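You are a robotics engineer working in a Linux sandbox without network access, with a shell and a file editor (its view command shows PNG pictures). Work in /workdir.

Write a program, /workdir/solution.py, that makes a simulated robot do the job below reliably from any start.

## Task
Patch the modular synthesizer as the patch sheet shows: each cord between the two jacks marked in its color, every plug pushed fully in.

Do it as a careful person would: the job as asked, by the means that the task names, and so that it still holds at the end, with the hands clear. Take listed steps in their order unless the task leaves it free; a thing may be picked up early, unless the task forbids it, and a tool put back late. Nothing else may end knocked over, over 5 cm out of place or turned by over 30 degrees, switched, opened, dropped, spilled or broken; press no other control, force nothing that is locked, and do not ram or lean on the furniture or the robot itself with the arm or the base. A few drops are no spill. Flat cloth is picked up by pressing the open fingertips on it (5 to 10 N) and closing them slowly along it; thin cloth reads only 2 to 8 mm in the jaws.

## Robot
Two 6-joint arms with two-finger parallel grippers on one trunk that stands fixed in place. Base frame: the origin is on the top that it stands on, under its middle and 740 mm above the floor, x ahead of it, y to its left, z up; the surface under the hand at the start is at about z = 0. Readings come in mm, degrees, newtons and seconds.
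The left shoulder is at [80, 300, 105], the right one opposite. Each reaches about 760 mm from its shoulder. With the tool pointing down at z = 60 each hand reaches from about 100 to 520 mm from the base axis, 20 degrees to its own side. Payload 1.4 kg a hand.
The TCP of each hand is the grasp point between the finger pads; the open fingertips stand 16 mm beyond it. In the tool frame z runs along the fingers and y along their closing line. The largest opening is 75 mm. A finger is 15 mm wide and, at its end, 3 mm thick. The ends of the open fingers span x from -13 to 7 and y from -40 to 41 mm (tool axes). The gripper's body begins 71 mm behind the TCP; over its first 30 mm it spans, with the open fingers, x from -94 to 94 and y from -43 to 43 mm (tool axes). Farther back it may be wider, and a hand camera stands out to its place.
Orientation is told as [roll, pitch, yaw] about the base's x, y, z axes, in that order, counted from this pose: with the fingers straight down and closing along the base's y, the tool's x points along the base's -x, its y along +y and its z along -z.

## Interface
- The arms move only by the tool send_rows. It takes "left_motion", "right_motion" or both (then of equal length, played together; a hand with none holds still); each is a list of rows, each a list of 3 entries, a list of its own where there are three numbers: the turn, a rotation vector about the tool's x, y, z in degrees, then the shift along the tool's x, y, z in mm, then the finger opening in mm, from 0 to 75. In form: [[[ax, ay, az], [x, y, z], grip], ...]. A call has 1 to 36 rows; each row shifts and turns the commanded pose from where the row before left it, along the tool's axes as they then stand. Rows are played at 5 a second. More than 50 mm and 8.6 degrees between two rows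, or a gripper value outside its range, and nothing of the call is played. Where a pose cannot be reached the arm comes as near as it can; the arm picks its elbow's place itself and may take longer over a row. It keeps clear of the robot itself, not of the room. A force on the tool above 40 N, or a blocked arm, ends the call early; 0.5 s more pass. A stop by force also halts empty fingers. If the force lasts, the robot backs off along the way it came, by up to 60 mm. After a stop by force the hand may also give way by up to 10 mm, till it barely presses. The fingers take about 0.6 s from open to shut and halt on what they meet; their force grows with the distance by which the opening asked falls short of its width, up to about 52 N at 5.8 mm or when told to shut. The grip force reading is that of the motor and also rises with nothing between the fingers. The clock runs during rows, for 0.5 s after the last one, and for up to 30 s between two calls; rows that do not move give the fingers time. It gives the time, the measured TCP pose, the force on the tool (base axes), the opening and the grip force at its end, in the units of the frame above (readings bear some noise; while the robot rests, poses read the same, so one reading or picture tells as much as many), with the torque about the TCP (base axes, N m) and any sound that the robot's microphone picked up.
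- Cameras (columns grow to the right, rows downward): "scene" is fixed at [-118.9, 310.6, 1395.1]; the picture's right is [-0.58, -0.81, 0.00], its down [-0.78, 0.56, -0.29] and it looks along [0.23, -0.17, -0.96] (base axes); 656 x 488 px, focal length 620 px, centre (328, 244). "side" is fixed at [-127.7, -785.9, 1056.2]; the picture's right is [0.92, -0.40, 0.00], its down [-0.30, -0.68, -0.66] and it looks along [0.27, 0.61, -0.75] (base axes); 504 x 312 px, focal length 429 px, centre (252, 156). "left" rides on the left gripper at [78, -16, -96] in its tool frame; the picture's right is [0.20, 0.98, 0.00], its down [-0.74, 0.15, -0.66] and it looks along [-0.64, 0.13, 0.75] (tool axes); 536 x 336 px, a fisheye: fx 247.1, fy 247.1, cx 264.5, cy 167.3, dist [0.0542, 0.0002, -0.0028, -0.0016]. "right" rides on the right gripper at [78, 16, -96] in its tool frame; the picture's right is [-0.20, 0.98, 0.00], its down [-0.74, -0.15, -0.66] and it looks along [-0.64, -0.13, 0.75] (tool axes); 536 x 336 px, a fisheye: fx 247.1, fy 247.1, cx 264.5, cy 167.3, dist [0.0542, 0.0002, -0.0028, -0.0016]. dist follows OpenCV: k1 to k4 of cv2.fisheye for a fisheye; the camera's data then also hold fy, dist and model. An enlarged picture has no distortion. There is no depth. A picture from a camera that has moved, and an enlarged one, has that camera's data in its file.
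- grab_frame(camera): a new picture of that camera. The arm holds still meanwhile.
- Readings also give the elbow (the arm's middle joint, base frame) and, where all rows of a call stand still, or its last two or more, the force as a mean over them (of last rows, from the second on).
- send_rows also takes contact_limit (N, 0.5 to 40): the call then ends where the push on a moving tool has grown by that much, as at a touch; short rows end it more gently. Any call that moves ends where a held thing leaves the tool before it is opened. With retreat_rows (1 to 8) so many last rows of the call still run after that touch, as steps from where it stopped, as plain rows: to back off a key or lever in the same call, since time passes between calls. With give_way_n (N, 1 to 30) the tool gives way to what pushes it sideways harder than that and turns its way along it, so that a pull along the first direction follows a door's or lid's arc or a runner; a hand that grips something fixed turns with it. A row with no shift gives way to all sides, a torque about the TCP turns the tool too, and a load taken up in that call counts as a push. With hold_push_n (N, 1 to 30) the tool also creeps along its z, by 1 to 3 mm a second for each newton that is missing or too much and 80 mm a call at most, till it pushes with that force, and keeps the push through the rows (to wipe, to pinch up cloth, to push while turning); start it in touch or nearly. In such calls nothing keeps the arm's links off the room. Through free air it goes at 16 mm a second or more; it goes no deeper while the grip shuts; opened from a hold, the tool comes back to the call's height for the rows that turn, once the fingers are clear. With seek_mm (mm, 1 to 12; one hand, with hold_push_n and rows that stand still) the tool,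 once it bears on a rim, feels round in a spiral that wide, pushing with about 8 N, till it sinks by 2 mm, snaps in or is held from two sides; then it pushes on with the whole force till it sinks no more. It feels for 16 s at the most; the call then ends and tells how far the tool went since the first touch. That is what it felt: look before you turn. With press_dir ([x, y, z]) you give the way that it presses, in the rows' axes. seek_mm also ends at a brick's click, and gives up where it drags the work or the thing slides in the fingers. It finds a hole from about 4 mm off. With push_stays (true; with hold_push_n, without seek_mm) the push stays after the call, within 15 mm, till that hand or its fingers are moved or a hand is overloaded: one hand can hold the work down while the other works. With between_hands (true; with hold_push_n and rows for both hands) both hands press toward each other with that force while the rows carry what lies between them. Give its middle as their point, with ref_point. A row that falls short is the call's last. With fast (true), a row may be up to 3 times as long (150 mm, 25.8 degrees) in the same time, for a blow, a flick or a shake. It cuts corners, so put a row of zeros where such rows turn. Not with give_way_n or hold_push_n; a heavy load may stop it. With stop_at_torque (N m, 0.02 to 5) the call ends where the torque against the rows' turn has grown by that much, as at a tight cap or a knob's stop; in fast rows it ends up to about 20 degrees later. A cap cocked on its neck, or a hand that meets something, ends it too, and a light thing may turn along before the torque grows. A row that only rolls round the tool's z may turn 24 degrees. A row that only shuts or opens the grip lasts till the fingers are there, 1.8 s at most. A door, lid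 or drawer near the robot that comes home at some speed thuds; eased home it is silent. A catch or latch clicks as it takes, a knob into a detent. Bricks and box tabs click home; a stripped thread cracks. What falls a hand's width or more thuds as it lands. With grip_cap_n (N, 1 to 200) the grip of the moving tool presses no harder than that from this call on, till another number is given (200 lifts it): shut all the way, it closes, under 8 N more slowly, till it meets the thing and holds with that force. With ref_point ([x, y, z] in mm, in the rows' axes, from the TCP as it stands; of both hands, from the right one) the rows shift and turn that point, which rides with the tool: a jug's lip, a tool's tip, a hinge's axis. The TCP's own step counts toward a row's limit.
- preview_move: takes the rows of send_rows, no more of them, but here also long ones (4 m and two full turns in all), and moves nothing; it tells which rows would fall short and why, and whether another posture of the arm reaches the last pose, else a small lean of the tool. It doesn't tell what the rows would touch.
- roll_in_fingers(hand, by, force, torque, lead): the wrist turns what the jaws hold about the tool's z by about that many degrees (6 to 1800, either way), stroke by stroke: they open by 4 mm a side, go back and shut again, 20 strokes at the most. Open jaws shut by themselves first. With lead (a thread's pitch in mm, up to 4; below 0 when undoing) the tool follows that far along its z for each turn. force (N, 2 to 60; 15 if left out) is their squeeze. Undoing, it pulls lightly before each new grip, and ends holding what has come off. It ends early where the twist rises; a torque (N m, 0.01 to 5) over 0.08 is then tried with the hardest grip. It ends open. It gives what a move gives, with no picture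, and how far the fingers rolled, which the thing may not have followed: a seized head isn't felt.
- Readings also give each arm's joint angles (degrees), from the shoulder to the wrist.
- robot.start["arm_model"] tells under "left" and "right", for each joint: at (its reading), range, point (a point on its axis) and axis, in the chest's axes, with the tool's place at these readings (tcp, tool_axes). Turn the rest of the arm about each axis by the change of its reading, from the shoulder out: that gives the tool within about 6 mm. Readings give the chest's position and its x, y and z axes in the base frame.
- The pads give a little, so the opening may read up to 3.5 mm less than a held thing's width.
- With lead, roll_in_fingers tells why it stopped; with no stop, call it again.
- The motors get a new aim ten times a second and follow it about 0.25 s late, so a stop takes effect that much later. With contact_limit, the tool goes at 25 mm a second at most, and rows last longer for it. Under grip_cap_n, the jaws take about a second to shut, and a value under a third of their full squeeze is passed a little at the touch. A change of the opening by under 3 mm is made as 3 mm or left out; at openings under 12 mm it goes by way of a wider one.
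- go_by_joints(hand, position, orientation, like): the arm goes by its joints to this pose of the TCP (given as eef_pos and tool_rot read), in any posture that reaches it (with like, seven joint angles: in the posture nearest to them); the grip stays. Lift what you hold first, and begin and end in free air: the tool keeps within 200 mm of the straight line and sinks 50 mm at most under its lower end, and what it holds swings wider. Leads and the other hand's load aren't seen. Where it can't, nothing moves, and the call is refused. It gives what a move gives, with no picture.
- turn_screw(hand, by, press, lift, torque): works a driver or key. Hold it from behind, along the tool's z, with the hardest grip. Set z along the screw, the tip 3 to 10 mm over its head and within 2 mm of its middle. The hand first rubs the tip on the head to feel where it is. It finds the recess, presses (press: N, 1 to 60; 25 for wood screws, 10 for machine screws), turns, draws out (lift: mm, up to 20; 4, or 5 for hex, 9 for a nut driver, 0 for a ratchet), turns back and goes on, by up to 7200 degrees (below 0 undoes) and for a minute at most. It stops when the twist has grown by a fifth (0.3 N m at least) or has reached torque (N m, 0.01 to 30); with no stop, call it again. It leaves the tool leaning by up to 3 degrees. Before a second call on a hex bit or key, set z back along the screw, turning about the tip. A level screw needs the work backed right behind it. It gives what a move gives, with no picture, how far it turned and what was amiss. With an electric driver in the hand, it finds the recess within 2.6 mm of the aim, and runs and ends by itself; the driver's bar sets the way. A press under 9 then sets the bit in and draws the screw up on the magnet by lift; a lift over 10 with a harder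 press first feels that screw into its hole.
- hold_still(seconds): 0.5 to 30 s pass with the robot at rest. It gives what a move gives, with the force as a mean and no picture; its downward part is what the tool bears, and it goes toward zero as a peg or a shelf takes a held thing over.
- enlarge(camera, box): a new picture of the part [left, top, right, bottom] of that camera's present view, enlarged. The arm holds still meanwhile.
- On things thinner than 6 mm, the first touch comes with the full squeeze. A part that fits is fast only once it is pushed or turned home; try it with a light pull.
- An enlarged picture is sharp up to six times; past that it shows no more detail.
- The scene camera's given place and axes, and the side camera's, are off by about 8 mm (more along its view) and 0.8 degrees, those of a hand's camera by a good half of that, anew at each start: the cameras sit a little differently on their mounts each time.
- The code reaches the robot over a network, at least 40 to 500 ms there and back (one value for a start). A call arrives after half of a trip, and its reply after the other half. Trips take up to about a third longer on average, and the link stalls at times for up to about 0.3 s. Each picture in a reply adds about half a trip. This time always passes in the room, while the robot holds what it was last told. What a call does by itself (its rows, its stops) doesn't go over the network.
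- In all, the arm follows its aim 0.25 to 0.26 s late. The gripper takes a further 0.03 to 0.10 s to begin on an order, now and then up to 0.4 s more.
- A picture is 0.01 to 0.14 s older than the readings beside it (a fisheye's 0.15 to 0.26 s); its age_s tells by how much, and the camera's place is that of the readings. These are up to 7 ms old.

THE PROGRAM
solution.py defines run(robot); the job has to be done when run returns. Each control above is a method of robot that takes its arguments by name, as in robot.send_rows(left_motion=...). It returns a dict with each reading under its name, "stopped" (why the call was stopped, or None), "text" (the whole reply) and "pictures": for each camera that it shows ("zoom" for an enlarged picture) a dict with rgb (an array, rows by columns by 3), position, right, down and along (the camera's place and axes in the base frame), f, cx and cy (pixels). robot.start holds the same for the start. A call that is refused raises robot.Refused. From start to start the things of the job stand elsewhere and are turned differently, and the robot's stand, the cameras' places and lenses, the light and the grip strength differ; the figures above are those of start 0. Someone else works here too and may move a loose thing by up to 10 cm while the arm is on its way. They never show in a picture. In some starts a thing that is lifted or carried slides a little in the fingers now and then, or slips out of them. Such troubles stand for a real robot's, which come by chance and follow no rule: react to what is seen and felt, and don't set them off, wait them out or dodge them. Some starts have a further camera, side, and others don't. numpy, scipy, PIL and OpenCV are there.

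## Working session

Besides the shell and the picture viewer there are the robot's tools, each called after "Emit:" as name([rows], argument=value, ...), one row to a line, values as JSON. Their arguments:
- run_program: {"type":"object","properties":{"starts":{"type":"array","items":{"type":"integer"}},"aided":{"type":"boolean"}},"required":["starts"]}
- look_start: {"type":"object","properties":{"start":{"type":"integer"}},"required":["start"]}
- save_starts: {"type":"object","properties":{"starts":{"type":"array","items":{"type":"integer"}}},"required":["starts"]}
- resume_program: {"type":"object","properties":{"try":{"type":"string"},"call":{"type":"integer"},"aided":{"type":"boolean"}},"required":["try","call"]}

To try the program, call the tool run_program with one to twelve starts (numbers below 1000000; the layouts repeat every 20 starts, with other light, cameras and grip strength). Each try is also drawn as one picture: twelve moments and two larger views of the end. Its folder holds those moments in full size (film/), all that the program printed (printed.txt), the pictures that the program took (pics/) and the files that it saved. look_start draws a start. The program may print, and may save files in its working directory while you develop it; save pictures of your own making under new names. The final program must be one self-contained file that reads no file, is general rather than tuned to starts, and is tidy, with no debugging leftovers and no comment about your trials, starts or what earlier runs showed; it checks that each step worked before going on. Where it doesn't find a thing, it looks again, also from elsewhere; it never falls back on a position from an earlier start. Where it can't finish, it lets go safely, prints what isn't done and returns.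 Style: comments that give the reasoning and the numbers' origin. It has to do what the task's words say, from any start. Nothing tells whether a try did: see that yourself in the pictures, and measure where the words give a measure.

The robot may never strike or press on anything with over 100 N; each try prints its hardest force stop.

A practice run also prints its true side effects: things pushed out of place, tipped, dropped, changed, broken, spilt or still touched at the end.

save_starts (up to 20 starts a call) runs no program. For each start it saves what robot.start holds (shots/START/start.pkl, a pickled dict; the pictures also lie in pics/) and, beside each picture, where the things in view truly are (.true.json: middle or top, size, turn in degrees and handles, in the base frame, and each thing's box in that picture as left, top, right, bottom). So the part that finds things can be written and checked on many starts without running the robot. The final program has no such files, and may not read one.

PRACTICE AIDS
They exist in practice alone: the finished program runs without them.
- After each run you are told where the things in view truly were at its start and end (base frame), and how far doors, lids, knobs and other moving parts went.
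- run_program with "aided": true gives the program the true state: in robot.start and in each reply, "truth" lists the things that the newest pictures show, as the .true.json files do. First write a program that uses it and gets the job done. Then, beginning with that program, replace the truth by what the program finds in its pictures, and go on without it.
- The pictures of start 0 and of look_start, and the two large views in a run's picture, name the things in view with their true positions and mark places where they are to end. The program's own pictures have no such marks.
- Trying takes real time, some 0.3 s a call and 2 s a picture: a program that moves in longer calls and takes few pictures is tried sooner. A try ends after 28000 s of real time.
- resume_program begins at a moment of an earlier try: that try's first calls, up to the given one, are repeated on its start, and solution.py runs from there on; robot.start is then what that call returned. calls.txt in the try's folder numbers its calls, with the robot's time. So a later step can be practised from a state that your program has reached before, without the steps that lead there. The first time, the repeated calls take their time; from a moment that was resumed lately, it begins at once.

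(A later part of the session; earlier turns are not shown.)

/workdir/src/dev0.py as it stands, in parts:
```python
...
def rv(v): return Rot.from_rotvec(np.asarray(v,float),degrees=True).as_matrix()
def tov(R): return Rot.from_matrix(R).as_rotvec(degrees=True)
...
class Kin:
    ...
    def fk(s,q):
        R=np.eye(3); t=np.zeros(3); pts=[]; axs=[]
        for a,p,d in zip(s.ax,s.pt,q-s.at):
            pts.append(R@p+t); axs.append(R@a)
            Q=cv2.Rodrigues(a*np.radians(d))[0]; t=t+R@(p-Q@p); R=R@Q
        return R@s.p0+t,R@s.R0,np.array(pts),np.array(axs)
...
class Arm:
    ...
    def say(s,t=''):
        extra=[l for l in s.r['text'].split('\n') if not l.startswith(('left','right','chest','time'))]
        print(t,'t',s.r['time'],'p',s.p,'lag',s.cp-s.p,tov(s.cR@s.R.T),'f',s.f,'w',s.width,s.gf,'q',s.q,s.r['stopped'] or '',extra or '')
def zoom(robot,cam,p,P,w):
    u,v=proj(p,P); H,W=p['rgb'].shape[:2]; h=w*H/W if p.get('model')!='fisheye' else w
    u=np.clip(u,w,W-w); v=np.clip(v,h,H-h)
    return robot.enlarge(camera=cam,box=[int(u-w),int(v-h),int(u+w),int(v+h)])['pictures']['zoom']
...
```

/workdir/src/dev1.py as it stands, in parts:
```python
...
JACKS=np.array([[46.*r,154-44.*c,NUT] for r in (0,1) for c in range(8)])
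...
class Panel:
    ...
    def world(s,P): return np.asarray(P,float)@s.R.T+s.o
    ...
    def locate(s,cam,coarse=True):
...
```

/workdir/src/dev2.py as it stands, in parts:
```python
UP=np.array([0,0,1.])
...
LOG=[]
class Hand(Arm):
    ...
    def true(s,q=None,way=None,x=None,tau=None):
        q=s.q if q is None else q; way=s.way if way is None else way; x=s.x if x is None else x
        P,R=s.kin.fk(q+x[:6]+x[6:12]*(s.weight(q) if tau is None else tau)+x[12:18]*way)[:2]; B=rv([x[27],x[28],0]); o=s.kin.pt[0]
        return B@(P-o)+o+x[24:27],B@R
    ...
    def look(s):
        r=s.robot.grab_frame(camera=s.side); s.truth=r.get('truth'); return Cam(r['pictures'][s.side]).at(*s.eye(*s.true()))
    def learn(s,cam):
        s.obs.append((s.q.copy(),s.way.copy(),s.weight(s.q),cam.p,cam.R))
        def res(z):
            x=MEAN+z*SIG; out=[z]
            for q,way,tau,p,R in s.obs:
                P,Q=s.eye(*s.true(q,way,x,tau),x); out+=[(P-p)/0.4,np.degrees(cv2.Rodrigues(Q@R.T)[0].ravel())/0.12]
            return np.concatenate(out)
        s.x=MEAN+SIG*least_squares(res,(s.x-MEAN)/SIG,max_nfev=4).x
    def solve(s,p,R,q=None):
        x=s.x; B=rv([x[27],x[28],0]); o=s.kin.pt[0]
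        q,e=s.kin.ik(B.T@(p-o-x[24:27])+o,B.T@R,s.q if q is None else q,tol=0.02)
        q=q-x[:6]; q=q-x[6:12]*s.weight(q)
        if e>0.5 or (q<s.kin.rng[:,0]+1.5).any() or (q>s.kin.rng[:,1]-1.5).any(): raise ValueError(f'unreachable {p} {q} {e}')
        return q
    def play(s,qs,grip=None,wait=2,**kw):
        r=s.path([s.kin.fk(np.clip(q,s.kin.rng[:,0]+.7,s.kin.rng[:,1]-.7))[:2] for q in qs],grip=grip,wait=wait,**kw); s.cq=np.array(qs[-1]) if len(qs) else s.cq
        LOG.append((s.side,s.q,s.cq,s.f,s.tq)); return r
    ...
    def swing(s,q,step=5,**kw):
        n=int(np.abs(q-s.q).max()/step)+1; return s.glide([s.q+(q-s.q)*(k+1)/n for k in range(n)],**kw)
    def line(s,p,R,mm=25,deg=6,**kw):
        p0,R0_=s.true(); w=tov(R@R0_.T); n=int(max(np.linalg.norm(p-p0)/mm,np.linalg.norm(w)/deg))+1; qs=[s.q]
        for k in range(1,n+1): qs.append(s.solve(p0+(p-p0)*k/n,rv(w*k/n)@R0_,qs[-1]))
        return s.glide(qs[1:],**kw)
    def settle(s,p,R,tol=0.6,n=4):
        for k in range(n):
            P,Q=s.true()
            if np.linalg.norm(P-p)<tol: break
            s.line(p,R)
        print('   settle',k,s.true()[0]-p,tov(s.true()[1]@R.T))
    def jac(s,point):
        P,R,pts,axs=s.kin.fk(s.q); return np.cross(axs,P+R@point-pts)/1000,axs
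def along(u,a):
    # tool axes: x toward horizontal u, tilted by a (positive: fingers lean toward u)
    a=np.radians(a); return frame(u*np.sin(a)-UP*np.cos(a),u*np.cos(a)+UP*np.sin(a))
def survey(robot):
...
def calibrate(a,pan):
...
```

View /workdir/v/a.png

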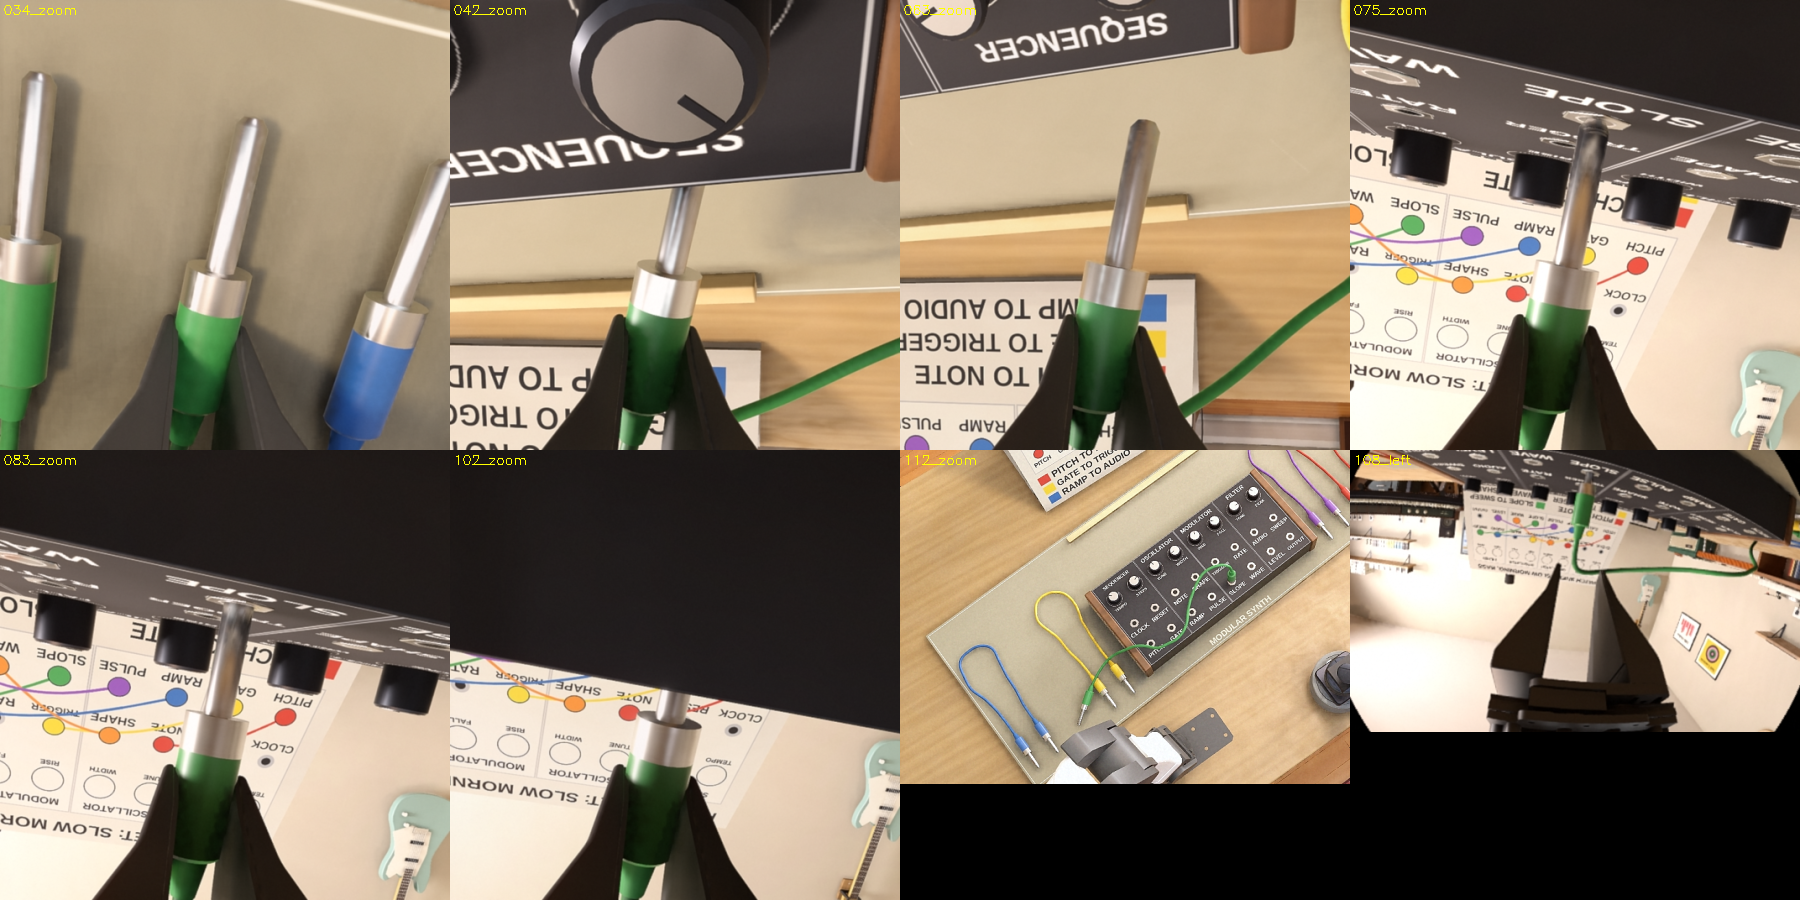

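```bash
cd /workdir; cat > t9.py <<'E'
exec(open('src/dev0.py').read())
np.set_printoptions(precision=2)
s=pickle.load(open('shots/0/start.pkl','rb')); k=Kin(s,'left')
L=pickle.load(open('runs/010_start0/log.pkl','rb'))+pickle.load(open('runs/009_start0/log.pkl','rb'))
T=[];D=[]
for side,q,cq,f,m in L:
    if side!='left': continue
    P,R,pts,axs=k.fk(q); T.append(-(np.cross(axs,P-pts)@f/1000+axs@m)); D.append(np.radians(cq-q))
T=np.array(T);D=np.array(D)
for j in range(6):
    a=np.polyfit(D[:,j],T[:,j],1); print(j,a,np.std(T[:,j]-np.polyval(a,D[:,j])),np.degrees(D[:,j]).min(),np.degrees(D[:,j]).max())
E
python3 t9.py
```

```text
0 [49.4   0.01] 0.31481625820916187 -1.8634491109410192 0.6564957399063616
1 [38.77  0.2 ] 0.714427794219613 -1.2509989570479119 3.4848229846944934
2 [50.89  0.1 ] 0.41544547520200364 -1.326849731152862 3.029584757743578
3 [9.73 0.09] 0.4278098636096772 -4.620606145518039 5.078713241786957
4 [10.24 -0.01] 0.16030122179000678 -7.345507674664361 1.2449758233066748
5 [5.72 0.03] 0.06027470499299923 -1.1233643265913962 1.5154343372601318
```

```bash
cd /workdir; ls; ls src runs; cat src/dev0.py
```

```text
e1.py
e2.py
e3.py
e4.py
e5.py
mont.py
pics
runs
shots
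solution.py
src
start0
t0.py
t1.py
t2.py
t3.py
t4.py
t5.py
t6.py
t7.py
t8.py
t9.py
v
runs:
002_start3
003_start3
004_start0
004_start11
004_start9
005_start0
006_start11
007_start0
007_start11
008_start0
008_start9
009_start0
010_start0

src:
dev0.py
dev1.py
dev2.py
import numpy as np, cv2, pickle
from scipy.spatial.transform import Rotation as Rot
np.set_printoptions(precision=1,suppress=True,linewidth=160)
R0=np.diag([-1.,1,-1])
def rv(v): return Rot.from_rotvec(np.asarray(v,float),degrees=True).as_matrix()
def tov(R): return Rot.from_matrix(R).as_rotvec(degrees=True)
def rpy(a): return Rot.from_euler('xyz',a,degrees=True).as_matrix()@R0
def torpy(R): return Rot.from_matrix(R@R0).as_euler('xyz',degrees=True)
def proj(p,P):
    d=np.asarray(P,float)-p['position']; x,y,z=d@p['right'],d@p['down'],d@p['along']
    if p.get('model')=='fisheye':
        r=np.hypot(x,y)+1e-9; t=np.arctan2(r,z); k=p['dist']
        td=t*(1+k[0]*t**2+k[1]*t**4+k[2]*t**6+k[3]*t**8)
        return np.stack([p['cx']+p['f']*td*x/r,p['cy']+p['fy']*td*y/r],-1)
    return np.stack([p['cx']+p['f']*x/z,p['cy']+p['f']*y/z],-1)
class Kin:
    def __init__(s,start,side):
        m=start['arm_model'][side]; s.idx=[0,1,3,4,5,6]
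        c=np.array(start['chest position'])
        s.at=np.array(m['at'])[s.idx]; s.rng=np.array(m['range'])[s.idx]
        s.pt=np.array(m['point'])[s.idx]+c; s.ax=np.array(m['axis'])[s.idx]
        s.ax/=np.linalg.norm(s.ax,axis=1)[:,None]
        s.p0=np.array(m['tcp'])+c; s.R0=Rot.from_matrix(np.array(m['tool_axes']).T).as_matrix()
    def fk(s,q):
        R=np.eye(3); t=np.zeros(3); pts=[]; axs=[]
        for a,p,d in zip(s.ax,s.pt,q-s.at):
            pts.append(R@p+t); axs.append(R@a)
            Q=cv2.Rodrigues(a*np.radians(d))[0]; t=t+R@(p-Q@p); R=R@Q
        return R@s.p0+t,R@s.R0,np.array(pts),np.array(axs)
    def ik(s,p,R,q=None,n=40,tol=0.2):
        q=s.at.copy() if q is None else np.array(q,float)
        for i in range(n):
            P,Q,pts,axs=s.fk(q)
            e=np.r_[p-P,200*Rot.from_matrix(R@Q.T).as_rotvec()]
            if np.linalg.norm(e)<tol: break
            J=np.vstack([np.cross(axs,P-pts).T,200*axs.T])
            d=np.degrees(J.T@np.linalg.solve(J@J.T+25*np.eye(6),e))
            d*=min(1,25/np.abs(d).max())
            q=np.clip(q+d,s.rng[:,0],s.rng[:,1])
        return q,np.linalg.norm(e)
class Arm:
    def __init__(s,robot,side,start=None):
        s.robot=robot; s.side=side; s.kin=Kin(start or robot.start,side); s.take(robot.start); s.grip=min(75,s.width)
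        s.goj(s.p,s.R,s.q)
    def take(s,r):
        k=s.side+'_'; s.r=r
        s.p=np.array(r[k+'eef_pos']); s.R=rpy(r[k+'tool_rot']); s.q=np.array(r[k+'joint angles'])[[0,1,3,4,5,6]]
        s.f=np.array(r.get(k+'mean force',r[k+'contact_force'])); s.width=r[k+'gripper_width']; s.gf=r[k+'grasp_force']
    def rows(s,rows,**kw):
        r=s.robot.send_rows(**{s.side+'_motion':[[list(map(float,a)),list(map(float,b)),float(g)] for a,b,g in rows]},**kw); s.take(r); return r
    def path(s,poses,grip=None,mm=40,deg=8,wait=2,**kw):
        if grip is not None: s.grip=grip
        rows=[]
        for p,R in poses:
            d=np.asarray(p,float)-s.cp; w=tov(s.cR.T@R)
            n=int(max(1,np.ceil(np.linalg.norm(d)/mm),np.ceil(np.linalg.norm(w)/deg)))
            rows+=[(w/n,(s.cR@rv(w*k/n)).T@d/n,s.grip) for k in range(n)]
            s.cp,s.cR=np.asarray(p,float),R
        rows+=[([0,0,0],[0,0,0],s.grip)]*wait
        for k in range(0,len(rows),36):
            r=s.rows(rows[k:k+36],**kw)
            if r['stopped']: break
        return r
    def move(s,p,R=None,**kw): return s.path([(p,s.cR if R is None else R)],**kw)
    def joint(s,q,**kw):
        q0,_=s.kin.ik(s.cp,s.cR,s.q); n=int(np.abs(q-q0).max()/5)+1
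        return s.path([s.kin.fk(q0+(q-q0)*(k+1)/n)[:2] for k in range(n)],**kw)
    def goj(s,p,R,like=None):
        kw={} if like is None else dict(like=[float(x) for x in np.insert(like,2,0)])
        r=s.robot.go_by_joints(hand=s.side,position=list(map(float,p)),orientation=list(map(float,torpy(R))),**kw); s.take(r); s.cp,s.cR=np.array(p,float),R; return r
    def say(s,t=''):
        extra=[l for l in s.r['text'].split('\n') if not l.startswith(('left','right','chest','time'))]
        print(t,'t',s.r['time'],'p',s.p,'lag',s.cp-s.p,tov(s.cR@s.R.T),'f',s.f,'w',s.width,s.gf,'q',s.q,s.r['stopped'] or '',extra or '')
def zoom(robot,cam,p,P,w):
    u,v=proj(p,P); H,W=p['rgb'].shape[:2]; h=w*H/W if p.get('model')!='fisheye' else w
    u=np.clip(u,w,W-w); v=np.clip(v,h,H-h)
    return robot.enlarge(camera=cam,box=[int(u-w),int(v-h),int(u+w),int(v+h)])['pictures']['zoom']
def frame(z,x):
    z=np.asarray(z,float); z=z/np.linalg.norm(z); x=np.asarray(x,float); x=x-z*(x@z); x/=np.linalg.norm(x)
    return np.stack([x,np.cross(z,x),z],1)
```

```bash
cd /workdir; cat src/dev1.py
```

```text
from scipy.optimize import least_squares
PANEL_Z=61.; NUT=0.5; MAT_Z=9.
JACKS=np.array([[46.*r,154-44.*c,NUT] for r in (0,1) for c in range(8)])
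class Cam:
    def __init__(s,pic):
        s.rgb=pic['rgb']; s.p=np.array(pic['position'],float)
        s.R=Rot.from_matrix(np.stack([pic['right'],pic['down'],pic['along']],1)).as_matrix()
        s.f=pic['f']; s.c=np.array([pic['cx'],pic['cy']]); s.k=np.array(pic['dist']) if pic.get('model')=='fisheye' else None
    def at(s,p,R):
        o=copy.copy(s); o.p,o.R=p,R; return o
    def moved(s,x): return s.at(s.p+x[:3],rv(x[3:6])@s.R)
    def bend(s,t):
        t2=t*t; k=s.k; return t*(1+t2*(k[0]+t2*(k[1]+t2*(k[2]+t2*k[3]))))
    def px(s,P):
        d=(np.asarray(P,float)-s.p)@s.R
        if s.k is None: return s.c+s.f*d[...,:2]/np.maximum(d[...,2:],1e-3)
        r=np.hypot(d[...,0],d[...,1])+1e-9
        return s.c+s.f*d[...,:2]*(s.bend(np.minimum(np.arctan2(r,d[...,2]),1.6))/r)[...,None]
    def ray(s,uv):
        m=(np.asarray(uv,float)-s.c)/s.f
        if s.k is None: d=np.concatenate([m,np.ones_like(m[...,:1])],-1)
        else:
            r=np.hypot(m[...,0],m[...,1])+1e-9; tt=np.linspace(0,1.6,400); t=np.interp(r,s.bend(tt),tt)
            d=np.concatenate([m*(np.sin(t)/r)[...,None],np.cos(t)[...,None]],-1)
        return d@s.R.T
    def onz(s,uv,z):
        d=s.ray(uv); t=(z-s.p[2])/np.minimum(d[...,2],-1e-3); return s.p+d*t[...,None]
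    def sample(s,P,img=None):
        uv=s.px(P).astype(np.float32)
        return cv2.remap(s.rgb if img is None else img,uv[...,0],uv[...,1],cv2.INTER_LINEAR)
    def sees(s,P,m=0):
        uv=s.px(P); H,W=s.rgb.shape[:2]
        return (uv[...,0]>m)&(uv[...,0]<W-1-m)&(uv[...,1]>m)&(uv[...,1]<H-1-m)
import copy
def grid(x0,x1,y0,y1,z,s):
    X,Y=np.meshgrid(x1-np.arange((x1-x0)*s)/s,y1-np.arange((y1-y0)*s)/s,indexing='ij'); return np.stack([X,Y,X*0+z],-1)
def peak(m,a,b):
    def d(l,c,r): return 0.5*(l-r)/min(l-2*c+r,-1e-9)
    return np.array([b+d(*m[a,b-1:b+2]),a+d(*m[a-1:a+2,b])])
def grey(rgb): return rgb.min(2).astype(np.float32)
def ringmap(g,s):
    n=int(9*s); r=np.hypot(*np.mgrid[-n:n+1,-n:n+1])/s; t=cv2.GaussianBlur(((r>3.5)&(r<6.6)).astype(np.float32),(0,0),0.8)
    return cv2.matchTemplate(cv2.copyMakeBorder(g,n,n,n,n,cv2.BORDER_REPLICATE),t,cv2.TM_CCOEFF_NORMED)
def panel_from(zs,o,yaw):
    best=[]
    Rp=rv([0,0,yaw]); UV=[];I=[];K=[]
    for k,z in enumerate(zs):
        G=grid(-50,100,-210,210,NUT,2)@Rp.T+o; m=ringmap(grey(z.sample(G)),2); m[~z.sees(G,15)]=0
        pk=np.argwhere((m==cv2.dilate(m,np.ones((31,31))))&(m>0.5)); pk=[p for p in pk if 0<p[0]<299 and 0<p[1]<839]
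        xy=np.array([[100,210]-peak(m,a,b)[::-1]/2 for a,b in pk]); best.append(xy)
    allp=np.vstack(best); sh=max((p-j for p in allp for j in JACKS[:,:2] if np.abs(p-j).max()<36),key=lambda d:(np.linalg.norm(allp[:,None]-d-JACKS[:,:2],axis=2).min(0)<6).sum())
    for k,xy in enumerate(best):
        D=np.linalg.norm(xy[:,None]-sh-JACKS[:,:2],axis=2)
        for a in np.where(D.min(1)<7)[0]: UV.append(zs[k].px(np.r_[xy[a],NUT]@Rp.T+o)); I.append(D[a].argmin()); K.append(k)
    def res(x):
        P=JACKS@rv([0,0,yaw+x[8]]).T+o+[x[6],x[7],0]; cs=[z.moved(x) for z in zs]
        return np.r_[np.ravel([cs[k].px(P[i])-uv for uv,i,k in zip(UV,I,K)])/0.3,x[:3]/[5,5,10],x[3:6]/0.5]
    r=least_squares(res,np.zeros(9),loss='soft_l1'); x=r.x
    return o+[x[6],x[7],0],yaw+x[8],x[:6],len(set(I)),np.sqrt(np.mean(r.fun[:-6]**2))*0.3
TS=3.
class Panel:
    def __init__(s,zs,o,yaw):
        s.o,s.R=o,rv([0,0,yaw]); G=s.world(grid(-40,145,-185,185,0,TS)); acc=0; wt=0
        for z in zs:
            w=cv2.distanceTransform(z.sees(G,2).astype(np.uint8),cv2.DIST_L2,3).clip(0,60)+1e-6; acc=acc+w*z.sample(G,grey(z.rgb)); wt=wt+w
        s.tex=(acc/wt).astype(np.float32)
        s.marks=np.array([[x,154-44*c+d,0] for x in (-15.5,30.5) for c in range(8) for d in (-8,8)]+[[83,154-44*c,0] for c in range(8)])
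    def world(s,P): return np.asarray(P,float)@s.R.T+s.o
    def local(s,P): return (np.asarray(P,float)-s.o)@s.R
    def render(s,cam):
        H,W=cam.rgb.shape[:2]; uv=np.stack(np.meshgrid(np.arange(2*W)/2-.25,np.arange(2*H)/2-.25),-1)
        L=s.local(cam.onz(uv,s.o[2])).astype(np.float32)
        im=cv2.remap(s.tex,(185-L[...,1])*TS,(145-L[...,0])*TS,cv2.INTER_LINEAR)
        return cv2.GaussianBlur(cv2.resize(im,(W,H),interpolation=cv2.INTER_AREA),(0,0),0.6)
    def match(s,cam,reach,half=(6,11),thr=0.6):
        ref=s.render(cam); g=grey(cam.rgb); H,W=g.shape; P=[];U=[]
        if reach>8: ref,g=(cv2.GaussianBlur(i,(0,0),1.0) for i in (ref,g))
        for m in s.marks:
            C=s.world(m+np.array([[a*half[0],b*half[1],0] for a in(-1,1) for b in(-1,1)]))
            if not cam.sees(C,1).all(): continue
            uv=cam.px(C); (u0,v0),(u1,v1)=np.floor(uv.min(0)).astype(int),np.ceil(uv.max(0)).astype(int)
            if cv2.contourArea(cv2.convexHull(uv.astype(np.float32)))<90: continue
            a,b=max(u0-reach,0),max(v0-reach,0)
            c=cv2.matchTemplate(g[b:v1+reach+1,a:u1+reach+1],ref[v0:v1+1,u0:u1+1],cv2.TM_CCOEFF_NORMED)
            i,j=np.unravel_index(c.argmax(),c.shape)
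            if c[i,j]>thr and 0<i<c.shape[0]-1 and 0<j<c.shape[1]-1:
                P.append(s.world(m)); U.append(cam.px(P[-1])+peak(c,i,j)+[a-u0,b-v0])
        return np.array(P),np.array(U)
    def locate(s,cam,coarse=True):
        x=np.zeros(6)
        for reach in ((70,14,4,3) if coarse else (14,4,3)):
            P,U=s.match(cam.moved(x),reach,(8,16) if reach>20 else (6,11))
            if len(P)<5: return None
            res=lambda x,k=slice(None):np.r_[(cam.moved(x).px(P[k])-U[k]).ravel(),x[:3]/30,x[3:]/8]
            if reach>8:
                rng=np.random.default_rng(0); J=np.stack([(res(x+d)-res(x))[:-6] for d in np.eye(6)],1).reshape(-1,2,6); e=res(x)[:-6].reshape(-1,2); best=None
                for t in range(200):
                    k=rng.choice(len(P),3,replace=False); A=np.vstack([J[k].reshape(6,6),np.diag([.1,.1,.1,.4,.4,.4])])
                    d=-np.linalg.lstsq(A,np.r_[e[k].ravel(),np.zeros(6)],rcond=None)[0]; inl=np.linalg.norm(e+J@d,axis=1)<2+reach/20
                    if best is None or inl.sum()>best.sum(): best=inl
                P,U=P[best],U[best]
            r=least_squares(res,x,loss='soft_l1',f_scale=0.4); x=r.x
        e=np.linalg.norm(r.fun[:-6].reshape(-1,2),axis=1)
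        return cam.moved(x),x,(e<0.8).sum(),len(e),np.median(e),P,U
```

```bash
cd /workdir; cat src/dev2.py; cat e5.py
```

```text
UP=np.array([0,0,1.])
def unit(v): return np.asarray(v,float)/np.linalg.norm(v)
LINKS=[(1.3,1),(1.0,2),(0.5,3),(0.4,4),(0.7,5)]
MEAN=np.r_[np.zeros(6),[0,.06,.06,.3,.35,0],[-.15,-.07,-.03,-.03,-.07,-.04],np.zeros(6),np.zeros(3),0,0]
SIG=np.r_[[1,1,1,2.5,2,3],[1e-3,.04,.08,.15,.2,1e-3],[.04]*6,[3,3,7,.4,.4,.4],[12,12,8],.25,.25]
LOG=[]
class Hand(Arm):
    def __init__(s,robot,side,start=None):
        start=start or robot.start
        s.x=MEAN.copy(); s.obs=[]; s.way=np.zeros(6); s.q=None
        s.robot=robot; s.side=side; s.kin=Kin(start,side); s.take(robot.start); s.grip=min(75,s.width)
        c=Cam(start['pictures'][side]); p,R=np.array(start[side+'_eef_pos']),rpy(start[side+'_tool_rot'])
        s.mp,s.mR=R.T@(c.p-p),R.T@c.R; s.lens=c
        s.band=np.array([[.35,.9,.8,.7,.65,.6]])*[[1],[-1]]
        s.goj(s.p,s.R,s.q); s.cq=s.q.copy()
    def take(s,r):
        old=s.q; Arm.take(s,r); s.q=s.kin.ik(s.p,s.R,s.q,tol=0.01)[0]; s.tq=np.array(r[s.side+'_torque'])
        if old is not None: s.way=np.clip(s.way+(s.q-old)/0.15,-1,1)
    def weight(s,q):
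        P,R,pts,axs=s.kin.fk(q); cs=[(pts[1]+pts[2])/2,(pts[2]+pts[3])/2,pts[4],pts[5],P-R@[46,0,95]]
        return np.array([sum(m*9.8e-3*np.cross(axs[j],pts[j]-c)[2] for c,(m,k) in zip(cs,LINKS) if k>=j) for j in range(6)])
    def true(s,q=None,way=None,x=None,tau=None):
        q=s.q if q is None else q; way=s.way if way is None else way; x=s.x if x is None else x
        P,R=s.kin.fk(q+x[:6]+x[6:12]*(s.weight(q) if tau is None else tau)+x[12:18]*way)[:2]; B=rv([x[27],x[28],0]); o=s.kin.pt[0]
        return B@(P-o)+o+x[24:27],B@R
    def eye(s,p,R,x=None):
        x=s.x if x is None else x
        return p+R@(s.mp+s.mR@x[18:21]),R@s.mR@rv(x[21:24])
    def look(s):
        r=s.robot.grab_frame(camera=s.side); s.truth=r.get('truth'); return Cam(r['pictures'][s.side]).at(*s.eye(*s.true()))
    def learn(s,cam):
        s.obs.append((s.q.copy(),s.way.copy(),s.weight(s.q),cam.p,cam.R))
        def res(z):
            x=MEAN+z*SIG; out=[z]
            for q,way,tau,p,R in s.obs:
                P,Q=s.eye(*s.true(q,way,x,tau),x); out+=[(P-p)/0.4,np.degrees(cv2.Rodrigues(Q@R.T)[0].ravel())/0.12]
            return np.concatenate(out)
        s.x=MEAN+SIG*least_squares(res,(s.x-MEAN)/SIG,max_nfev=4).x
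    def solve(s,p,R,q=None):
        x=s.x; B=rv([x[27],x[28],0]); o=s.kin.pt[0]
        q,e=s.kin.ik(B.T@(p-o-x[24:27])+o,B.T@R,s.q if q is None else q,tol=0.02)
        q=q-x[:6]; q=q-x[6:12]*s.weight(q)
        if e>0.5 or (q<s.kin.rng[:,0]+1.5).any() or (q>s.kin.rng[:,1]-1.5).any(): raise ValueError(f'unreachable {p} {q} {e}')
        return q
    def play(s,qs,grip=None,wait=2,**kw):
        r=s.path([s.kin.fk(np.clip(q,s.kin.rng[:,0]+.7,s.kin.rng[:,1]-.7))[:2] for q in qs],grip=grip,wait=wait,**kw); s.cq=np.array(qs[-1]) if len(qs) else s.cq
        LOG.append((s.side,s.q,s.cq,s.f,s.tq)); return r
    def lead(s,q,frm):
        d=q-frm; sg=np.where(np.abs(d)>0.04,np.sign(d),0)
        return q+np.where(sg>0,s.band[0],np.where(sg<0,s.band[1],s.cq-s.q))-s.x[12:18]*np.where(sg==0,s.way,sg),sg
    def glide(s,qs,free=True,extra=0,**kw):
        out=[]; frm=s.q+s.x[12:18]*s.way
        for q in qs:
            c,sg=s.lead(q,frm); out.append(c+extra); frm=q
        r=s.play(out,**kw)
        if free and not r['stopped']:
            lag=np.clip(s.cq-s.q,-2.5,2.5); s.band[0,sg>0]=lag[sg>0]; s.band[1,sg<0]=lag[sg<0]
        return r
    def swing(s,q,step=5,**kw):
        n=int(np.abs(q-s.q).max()/step)+1; return s.glide([s.q+(q-s.q)*(k+1)/n for k in range(n)],**kw)
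    def line(s,p,R,mm=25,deg=6,**kw):
        p0,R0_=s.true(); w=tov(R@R0_.T); n=int(max(np.linalg.norm(p-p0)/mm,np.linalg.norm(w)/deg))+1; qs=[s.q]
        for k in range(1,n+1): qs.append(s.solve(p0+(p-p0)*k/n,rv(w*k/n)@R0_,qs[-1]))
        return s.glide(qs[1:],**kw)
    def settle(s,p,R,tol=0.6,n=4):
        for k in range(n):
            P,Q=s.true()
            if np.linalg.norm(P-p)<tol: break
            s.line(p,R)
        print('   settle',k,s.true()[0]-p,tov(s.true()[1]@R.T))
    def jac(s,point):
        P,R,pts,axs=s.kin.fk(s.q); return np.cross(axs,P+R@point-pts)/1000,axs
def along(u,a):
    # tool axes: x toward horizontal u, tilted by a (positive: fingers lean toward u)
    a=np.radians(a); return frame(u*np.sin(a)-UP*np.cos(a),u*np.cos(a)+UP*np.sin(a))
def survey(robot):
    H={k:Hand(robot,k) for k in('left','right')}
    for a in H.values():
        a.swing(a.q+[0,0,-12,-8,0,0]); a.swing(np.array([-95,10,80,75,90,0.]))
    r=robot.grab_frame(camera='scene'); S=r['pictures']['scene']
    T=np.array([t['centre'] for t in r['truth'] if 'plug' in t['name']]); c=(T[T[:,1].argmax()]+T[T[:,1].argmin()])/2
    ey=T[T[:,1].argmax()]-c; yaw=np.degrees(np.arctan2(-ey[0],ey[1]))
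    zs=[Cam(zoom(robot,'scene',S,c+[50,dy,40],110*S['f']/(S['position'][2]-40)*1.2)) for dy in (95,-95)]
    O,Y,x,n,rms=panel_from(zs,np.r_[c[:2],PANEL_Z],yaw)
    Ot=np.r_[c[:2],PANEL_Z]+rv([0,0,yaw])@[-1,0,0]; Q=rv([0,0,yaw-Y])
    zs=[z.moved(x) for z in zs]; zs=[z.at(Q@(z.p-O)+Ot,Q@z.R) for z in zs]
    return H,Panel(zs,Ot,yaw),S
def calibrate(a,pan):
    s=1 if a.side=='left' else -1
    a.swing(np.array([0,10,80,50,90,0.]),grip=30)
    for dy,az,tilt,dx in ((90,0,10,70),(140,30,0,110),(20,-35,20,50),(120,-50,5,70),(60,10,35,60)):
        p=pan.world([dx,s*dy,95]); R=rv([0,0,s*az+(0 if s>0 else 25)])@rpy([0,-tilt,0])
        try: q=a.solve(p,R)
        except ValueError as e: print(e); continue
        a.swing(q); cam=a.look(); r=pan.locate(cam,coarse=len(a.obs)<2)
        print('cal',r and (r[1],r[2]))
        if r: a.learn(r[0])
def show(a,t,name='green patch plug',z=False):
    cam=a.look(); p,R=a.true(); a.say(t); out=None
    for x in a.truth:
        if x['name']==name and np.linalg.norm(x['centre']-p)<35:
            g=-np.degrees(np.arcsin(R[2,0])); rel=90-x.get('tilt',0)-g; out=((x['centre']-p)@R,rel)
            print('      plug in tool',out[0],x['centre'],x.get('tilt'),'rel %.0f'%rel)
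    if z: a.robot.enlarge(camera=a.side,box=[200,30,360,190])
    return out
PINCH=np.array([-3,0,9.])
def run(robot):
    H,pan,S=survey(robot); a=H['left']; calibrate(a,pan)
    t=[t for t in robot.grab_frame(camera='scene')['truth'] if t['name']=='green patch plug'][0]
    u=rv([0,0,t['yaw']+90])@[-1,0,0]; c=np.array(t['centre'])-11*u
    R=along(u,15); p=c-R@PINCH
    a.swing(a.solve(p+[30,0,110],along(u,-15)),grip=32); a.line(p+[0,0,25],R); a.settle(p+[0,0,12],R)
    a.line(p+[0,0,-1],R,free=False)
    a.play([],grip=0,wait=6); show(a,'closed',z=True)
    a.line(p+[20,0,70],along(u,0),free=False)
    u=pan.R@rv([0,0,-25])@[-1,0,0]; P=pan.world([139+3,150,-14])
    def pose(theta,gamma,back):
        R=along(u,-gamma); th=np.radians(theta)
        return P-u*back+44*(UP*np.sin(th)-u*np.cos(th))-R@PINCH,R
    p,R=pose(45,30,15); a.line(p+[0,0,35],R); a.line(p,R); a.settle(*pose(45,30,8)); show(a,'before',z=True)
    a.play([],wait=4,grip_cap_n=20)
    for th in (45,55,65,75,85,90):
        a.line(*pose(th,30,-2),free=False); show(a,f'{th}'); print('      err',a.true()[0]-pose(th,30,-2)[0])
    a.play([],wait=4,grip_cap_n=200)
    p,R=pose(90,30,8); a.line(p,R); a.line(p+[0,0,70],R); c,rel=show(a,'up',z=True)
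    ax=np.array([np.cos(np.radians(rel)),0,np.sin(np.radians(rel))]); tip=c+36*ax; tip[1]=0
    J=pan.world(JACKS[4]); R=along(pan.R@[-1,0,0],rel-90); p=J-R@tip
    a.line(p+[0,0,40],R); a.settle(p+[0,0,15],R); r=pan.locate(a.look(),False); print(r[1:5]); a.learn(r[0])
    a.settle(p+[0,0,4],R); c,rel=show(a,'hover',z=True); print('J',J)
    for dz in (0,-4,-8,-14,-20,-26,-32,-38,-44,-50,-56):
        a.line(p+[0,0,dz],R,free=False); show(a,str(dz),z=dz in(-8,-56)); print('      at',a.true()[0]-p,tov(a.true()[1]@R.T))
    P,Q=a.true(); a.line(P,R,free=False); a.play([],grip=26,wait=4); show(a,'open')
    a.line(P+[-30,0,50],R); show(a,'away')
    a.swing(np.array([-95,10,80,75,90,0.]))
    zoom(robot,'scene',S,pan.world([50,150,0]),170)
    pickle.dump(LOG,open('log.pkl','wb'))
```

View /workdir/start0/pics/000_scene.png

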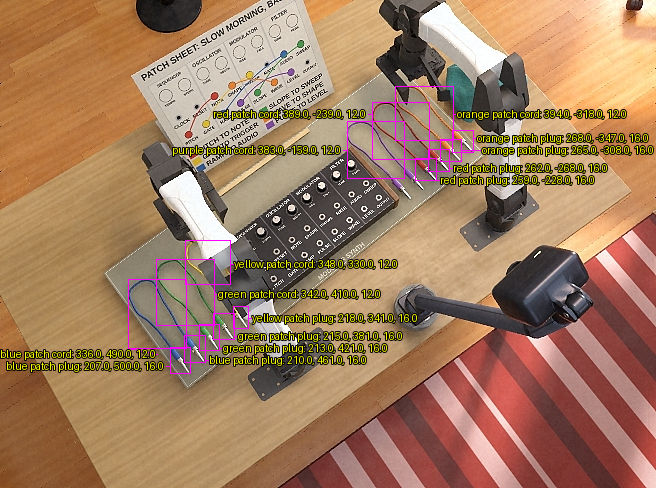

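View /workdir/start0/pics/000_side.png

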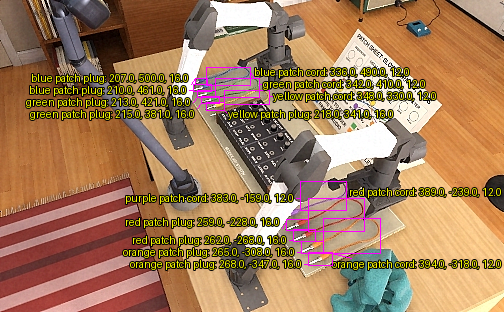

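```bash
cd /workdir; sed -i 's/rv(\[0,0,yaw\])@\[-1,0,0\]; Q=/rv([0,0,yaw])@[4.5,0,0]; Q=/' src/dev2.py; grep -n "Ot=" src/dev2.py
python3 - <<'E'
import pickle,numpy as np
s=pickle.load(open('shots/0/start.pkl','rb'))
m=s['arm_model']['left']
for k,v in m.items(): print(k,v)
E
cat > e6.py <<'E'
def show(a,t,name='green patch plug',z=False):
    cam=a.look(); p,R=a.true(); a.say(t); out=None
    for x in a.truth:
        if x['name']==name and np.linalg.norm(x['centre']-p)<45:
            g=-np.degrees(np.arcsin(R[2,0])); rel=90-x.get('tilt',0)-g; out=((x['centre']-p)@R,rel)
            print('      plug in tool',out[0],x['centre'],x.get('tilt'),'rel %.0f'%rel)
    if z: a.robot.enlarge(camera=a.side,box=[200,30,360,190])
    return out
PINCH=np.array([-3,0,9.])
K=np.array([70,70,70,10,10,10.])
def run(robot):
    H,pan,S=survey(robot); a=H['left']; calibrate(a,pan)
    t=[t for t in robot.grab_frame(camera='scene')['truth'] if t['name']=='green patch plug'][0]
    u=rv([0,0,t['yaw']+90])@[-1,0,0]; c=np.array(t['centre'])-13*u
    R=along(u,15); p=c-R@PINCH
    a.swing(a.solve(p+[30,0,110],along(u,-15)),grip=32); a.line(p+[0,0,25],R); a.settle(p+[0,0,12],R)
    a.line(p+[0,0,-1],R,free=False)
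    a.play([],grip=0,wait=7,grip_cap_n=6); show(a,'closed',z=True)
    a.line(p+[20,0,70],along(u,0),free=False)
    u=pan.R@rv([0,0,-15])@[-1,0,0]; P=pan.world([139+3,150,-16])
    def pose(theta,gamma,back):
        R=along(u,-gamma); th=np.radians(theta)
        return P-u*back+47*(UP*np.sin(th)-u*np.cos(th))-R@PINCH,R
    G=25
    p,R=pose(G+15,G,15); a.line(p+[0,0,35],R); a.line(p,R); a.settle(*pose(G+15,G,8)); show(a,'before',z=True)
    for th in (40,55,70,85,95,100):
        a.line(*pose(th,G,-4),free=False); show(a,f'{th}'); print('      err',a.true()[0]-pose(th,G,-4)[0])
    a.play([],wait=4,grip_cap_n=200)
    p,R=pose(90,G,12); a.line(p,R); a.line(p+[0,0,70],R); c,rel=show(a,'up',z=True)
    ax=np.array([np.cos(np.radians(rel)),0,np.sin(np.radians(rel))]); tip=c+36*ax; tip[1]=0
    J=pan.world(JACKS[4]); R=along(pan.R@[-1,0,0],rel-90); p=J-R@tip
    a.line(p+[0,0,40],R); a.settle(p+[0,0,15],R); r=pan.locate(a.look(),False); print(r[1:5]); a.learn(r[0])
    a.settle(p+[0,0,4],R); c,rel=show(a,'hover',z=True); print('J',J)
    for dz in (0,-4,-8,-14,-20,-26,-32):
        a.line(p+[0,0,dz],R,free=False); show(a,str(dz),z=dz in(-8,)); print('      at',a.true()[0]-p,tov(a.true()[1]@R.T))
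    for F in (5,10,15,20,25,30,33):
        Jv,Jw=a.jac(tip); a.play([a.q+np.degrees(Jv@[0,0,-F]/K)],wait=3); show(a,f'F{F}',z=F==33); print('      at',a.true()[0]-p,tov(a.true()[1]@R.T))
    a.play([a.q]); a.play([],grip=26,wait=4); show(a,'open')
    P,Q=a.true(); a.line(P+[-10,0,70],R); show(a,'away')
    a.swing(np.array([-95,10,80,75,90,0.]))
    zoom(robot,'scene',S,pan.world([50,150,0]),170)
    pickle.dump(LOG,open('log.pkl','wb'))
E
cat src/dev0.py src/dev1.py src/dev2.py e6.py > solution.py
```

```text
85:    Ot=np.r_[c[:2],PANEL_Z]+rv([0,0,yaw])@[4.5,0,0]; Q=rv([0,0,yaw-Y])
at [0.59, 25.04, 0.0, 76.42, 79.24, 89.48, 0.68]
range [[-148.0, 173.0], [-88.0, 118.0], [0.0, 0.0], [2.0, 175.0], [-88.0, 88.0], [2.0, 178.0], [-118.0, 118.0]]
point [[60.0, 300.0, -40.9], [80.0, 299.8, 0.0], [80.0, 299.8, 0.0], [191.7, 298.6, 239.2], [443.7, 296.0, 249.3], [482.3, 295.6, 174.9], [442.4, 295.7, 140.0]]
axis [[0.0, 0.0, -1.0], [0.0103, 0.9999, 0.0], [0.0, 0.0, 0.0], [0.0103, 0.9999, 0.0], [0.0103, 0.9999, 0.0], [0.9999, -0.0103, -0.0122], [0.0123, 0.0089, 0.9999]]
slides [False, False, False, False, False, False, False]
tcp [396.8, 294.5, 9.6]
tool_axes [[-0.9999, -0.0016, 0.0123], [-0.0017, 1.0, -0.0089], [-0.0123, -0.0089, -0.9999]]
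```

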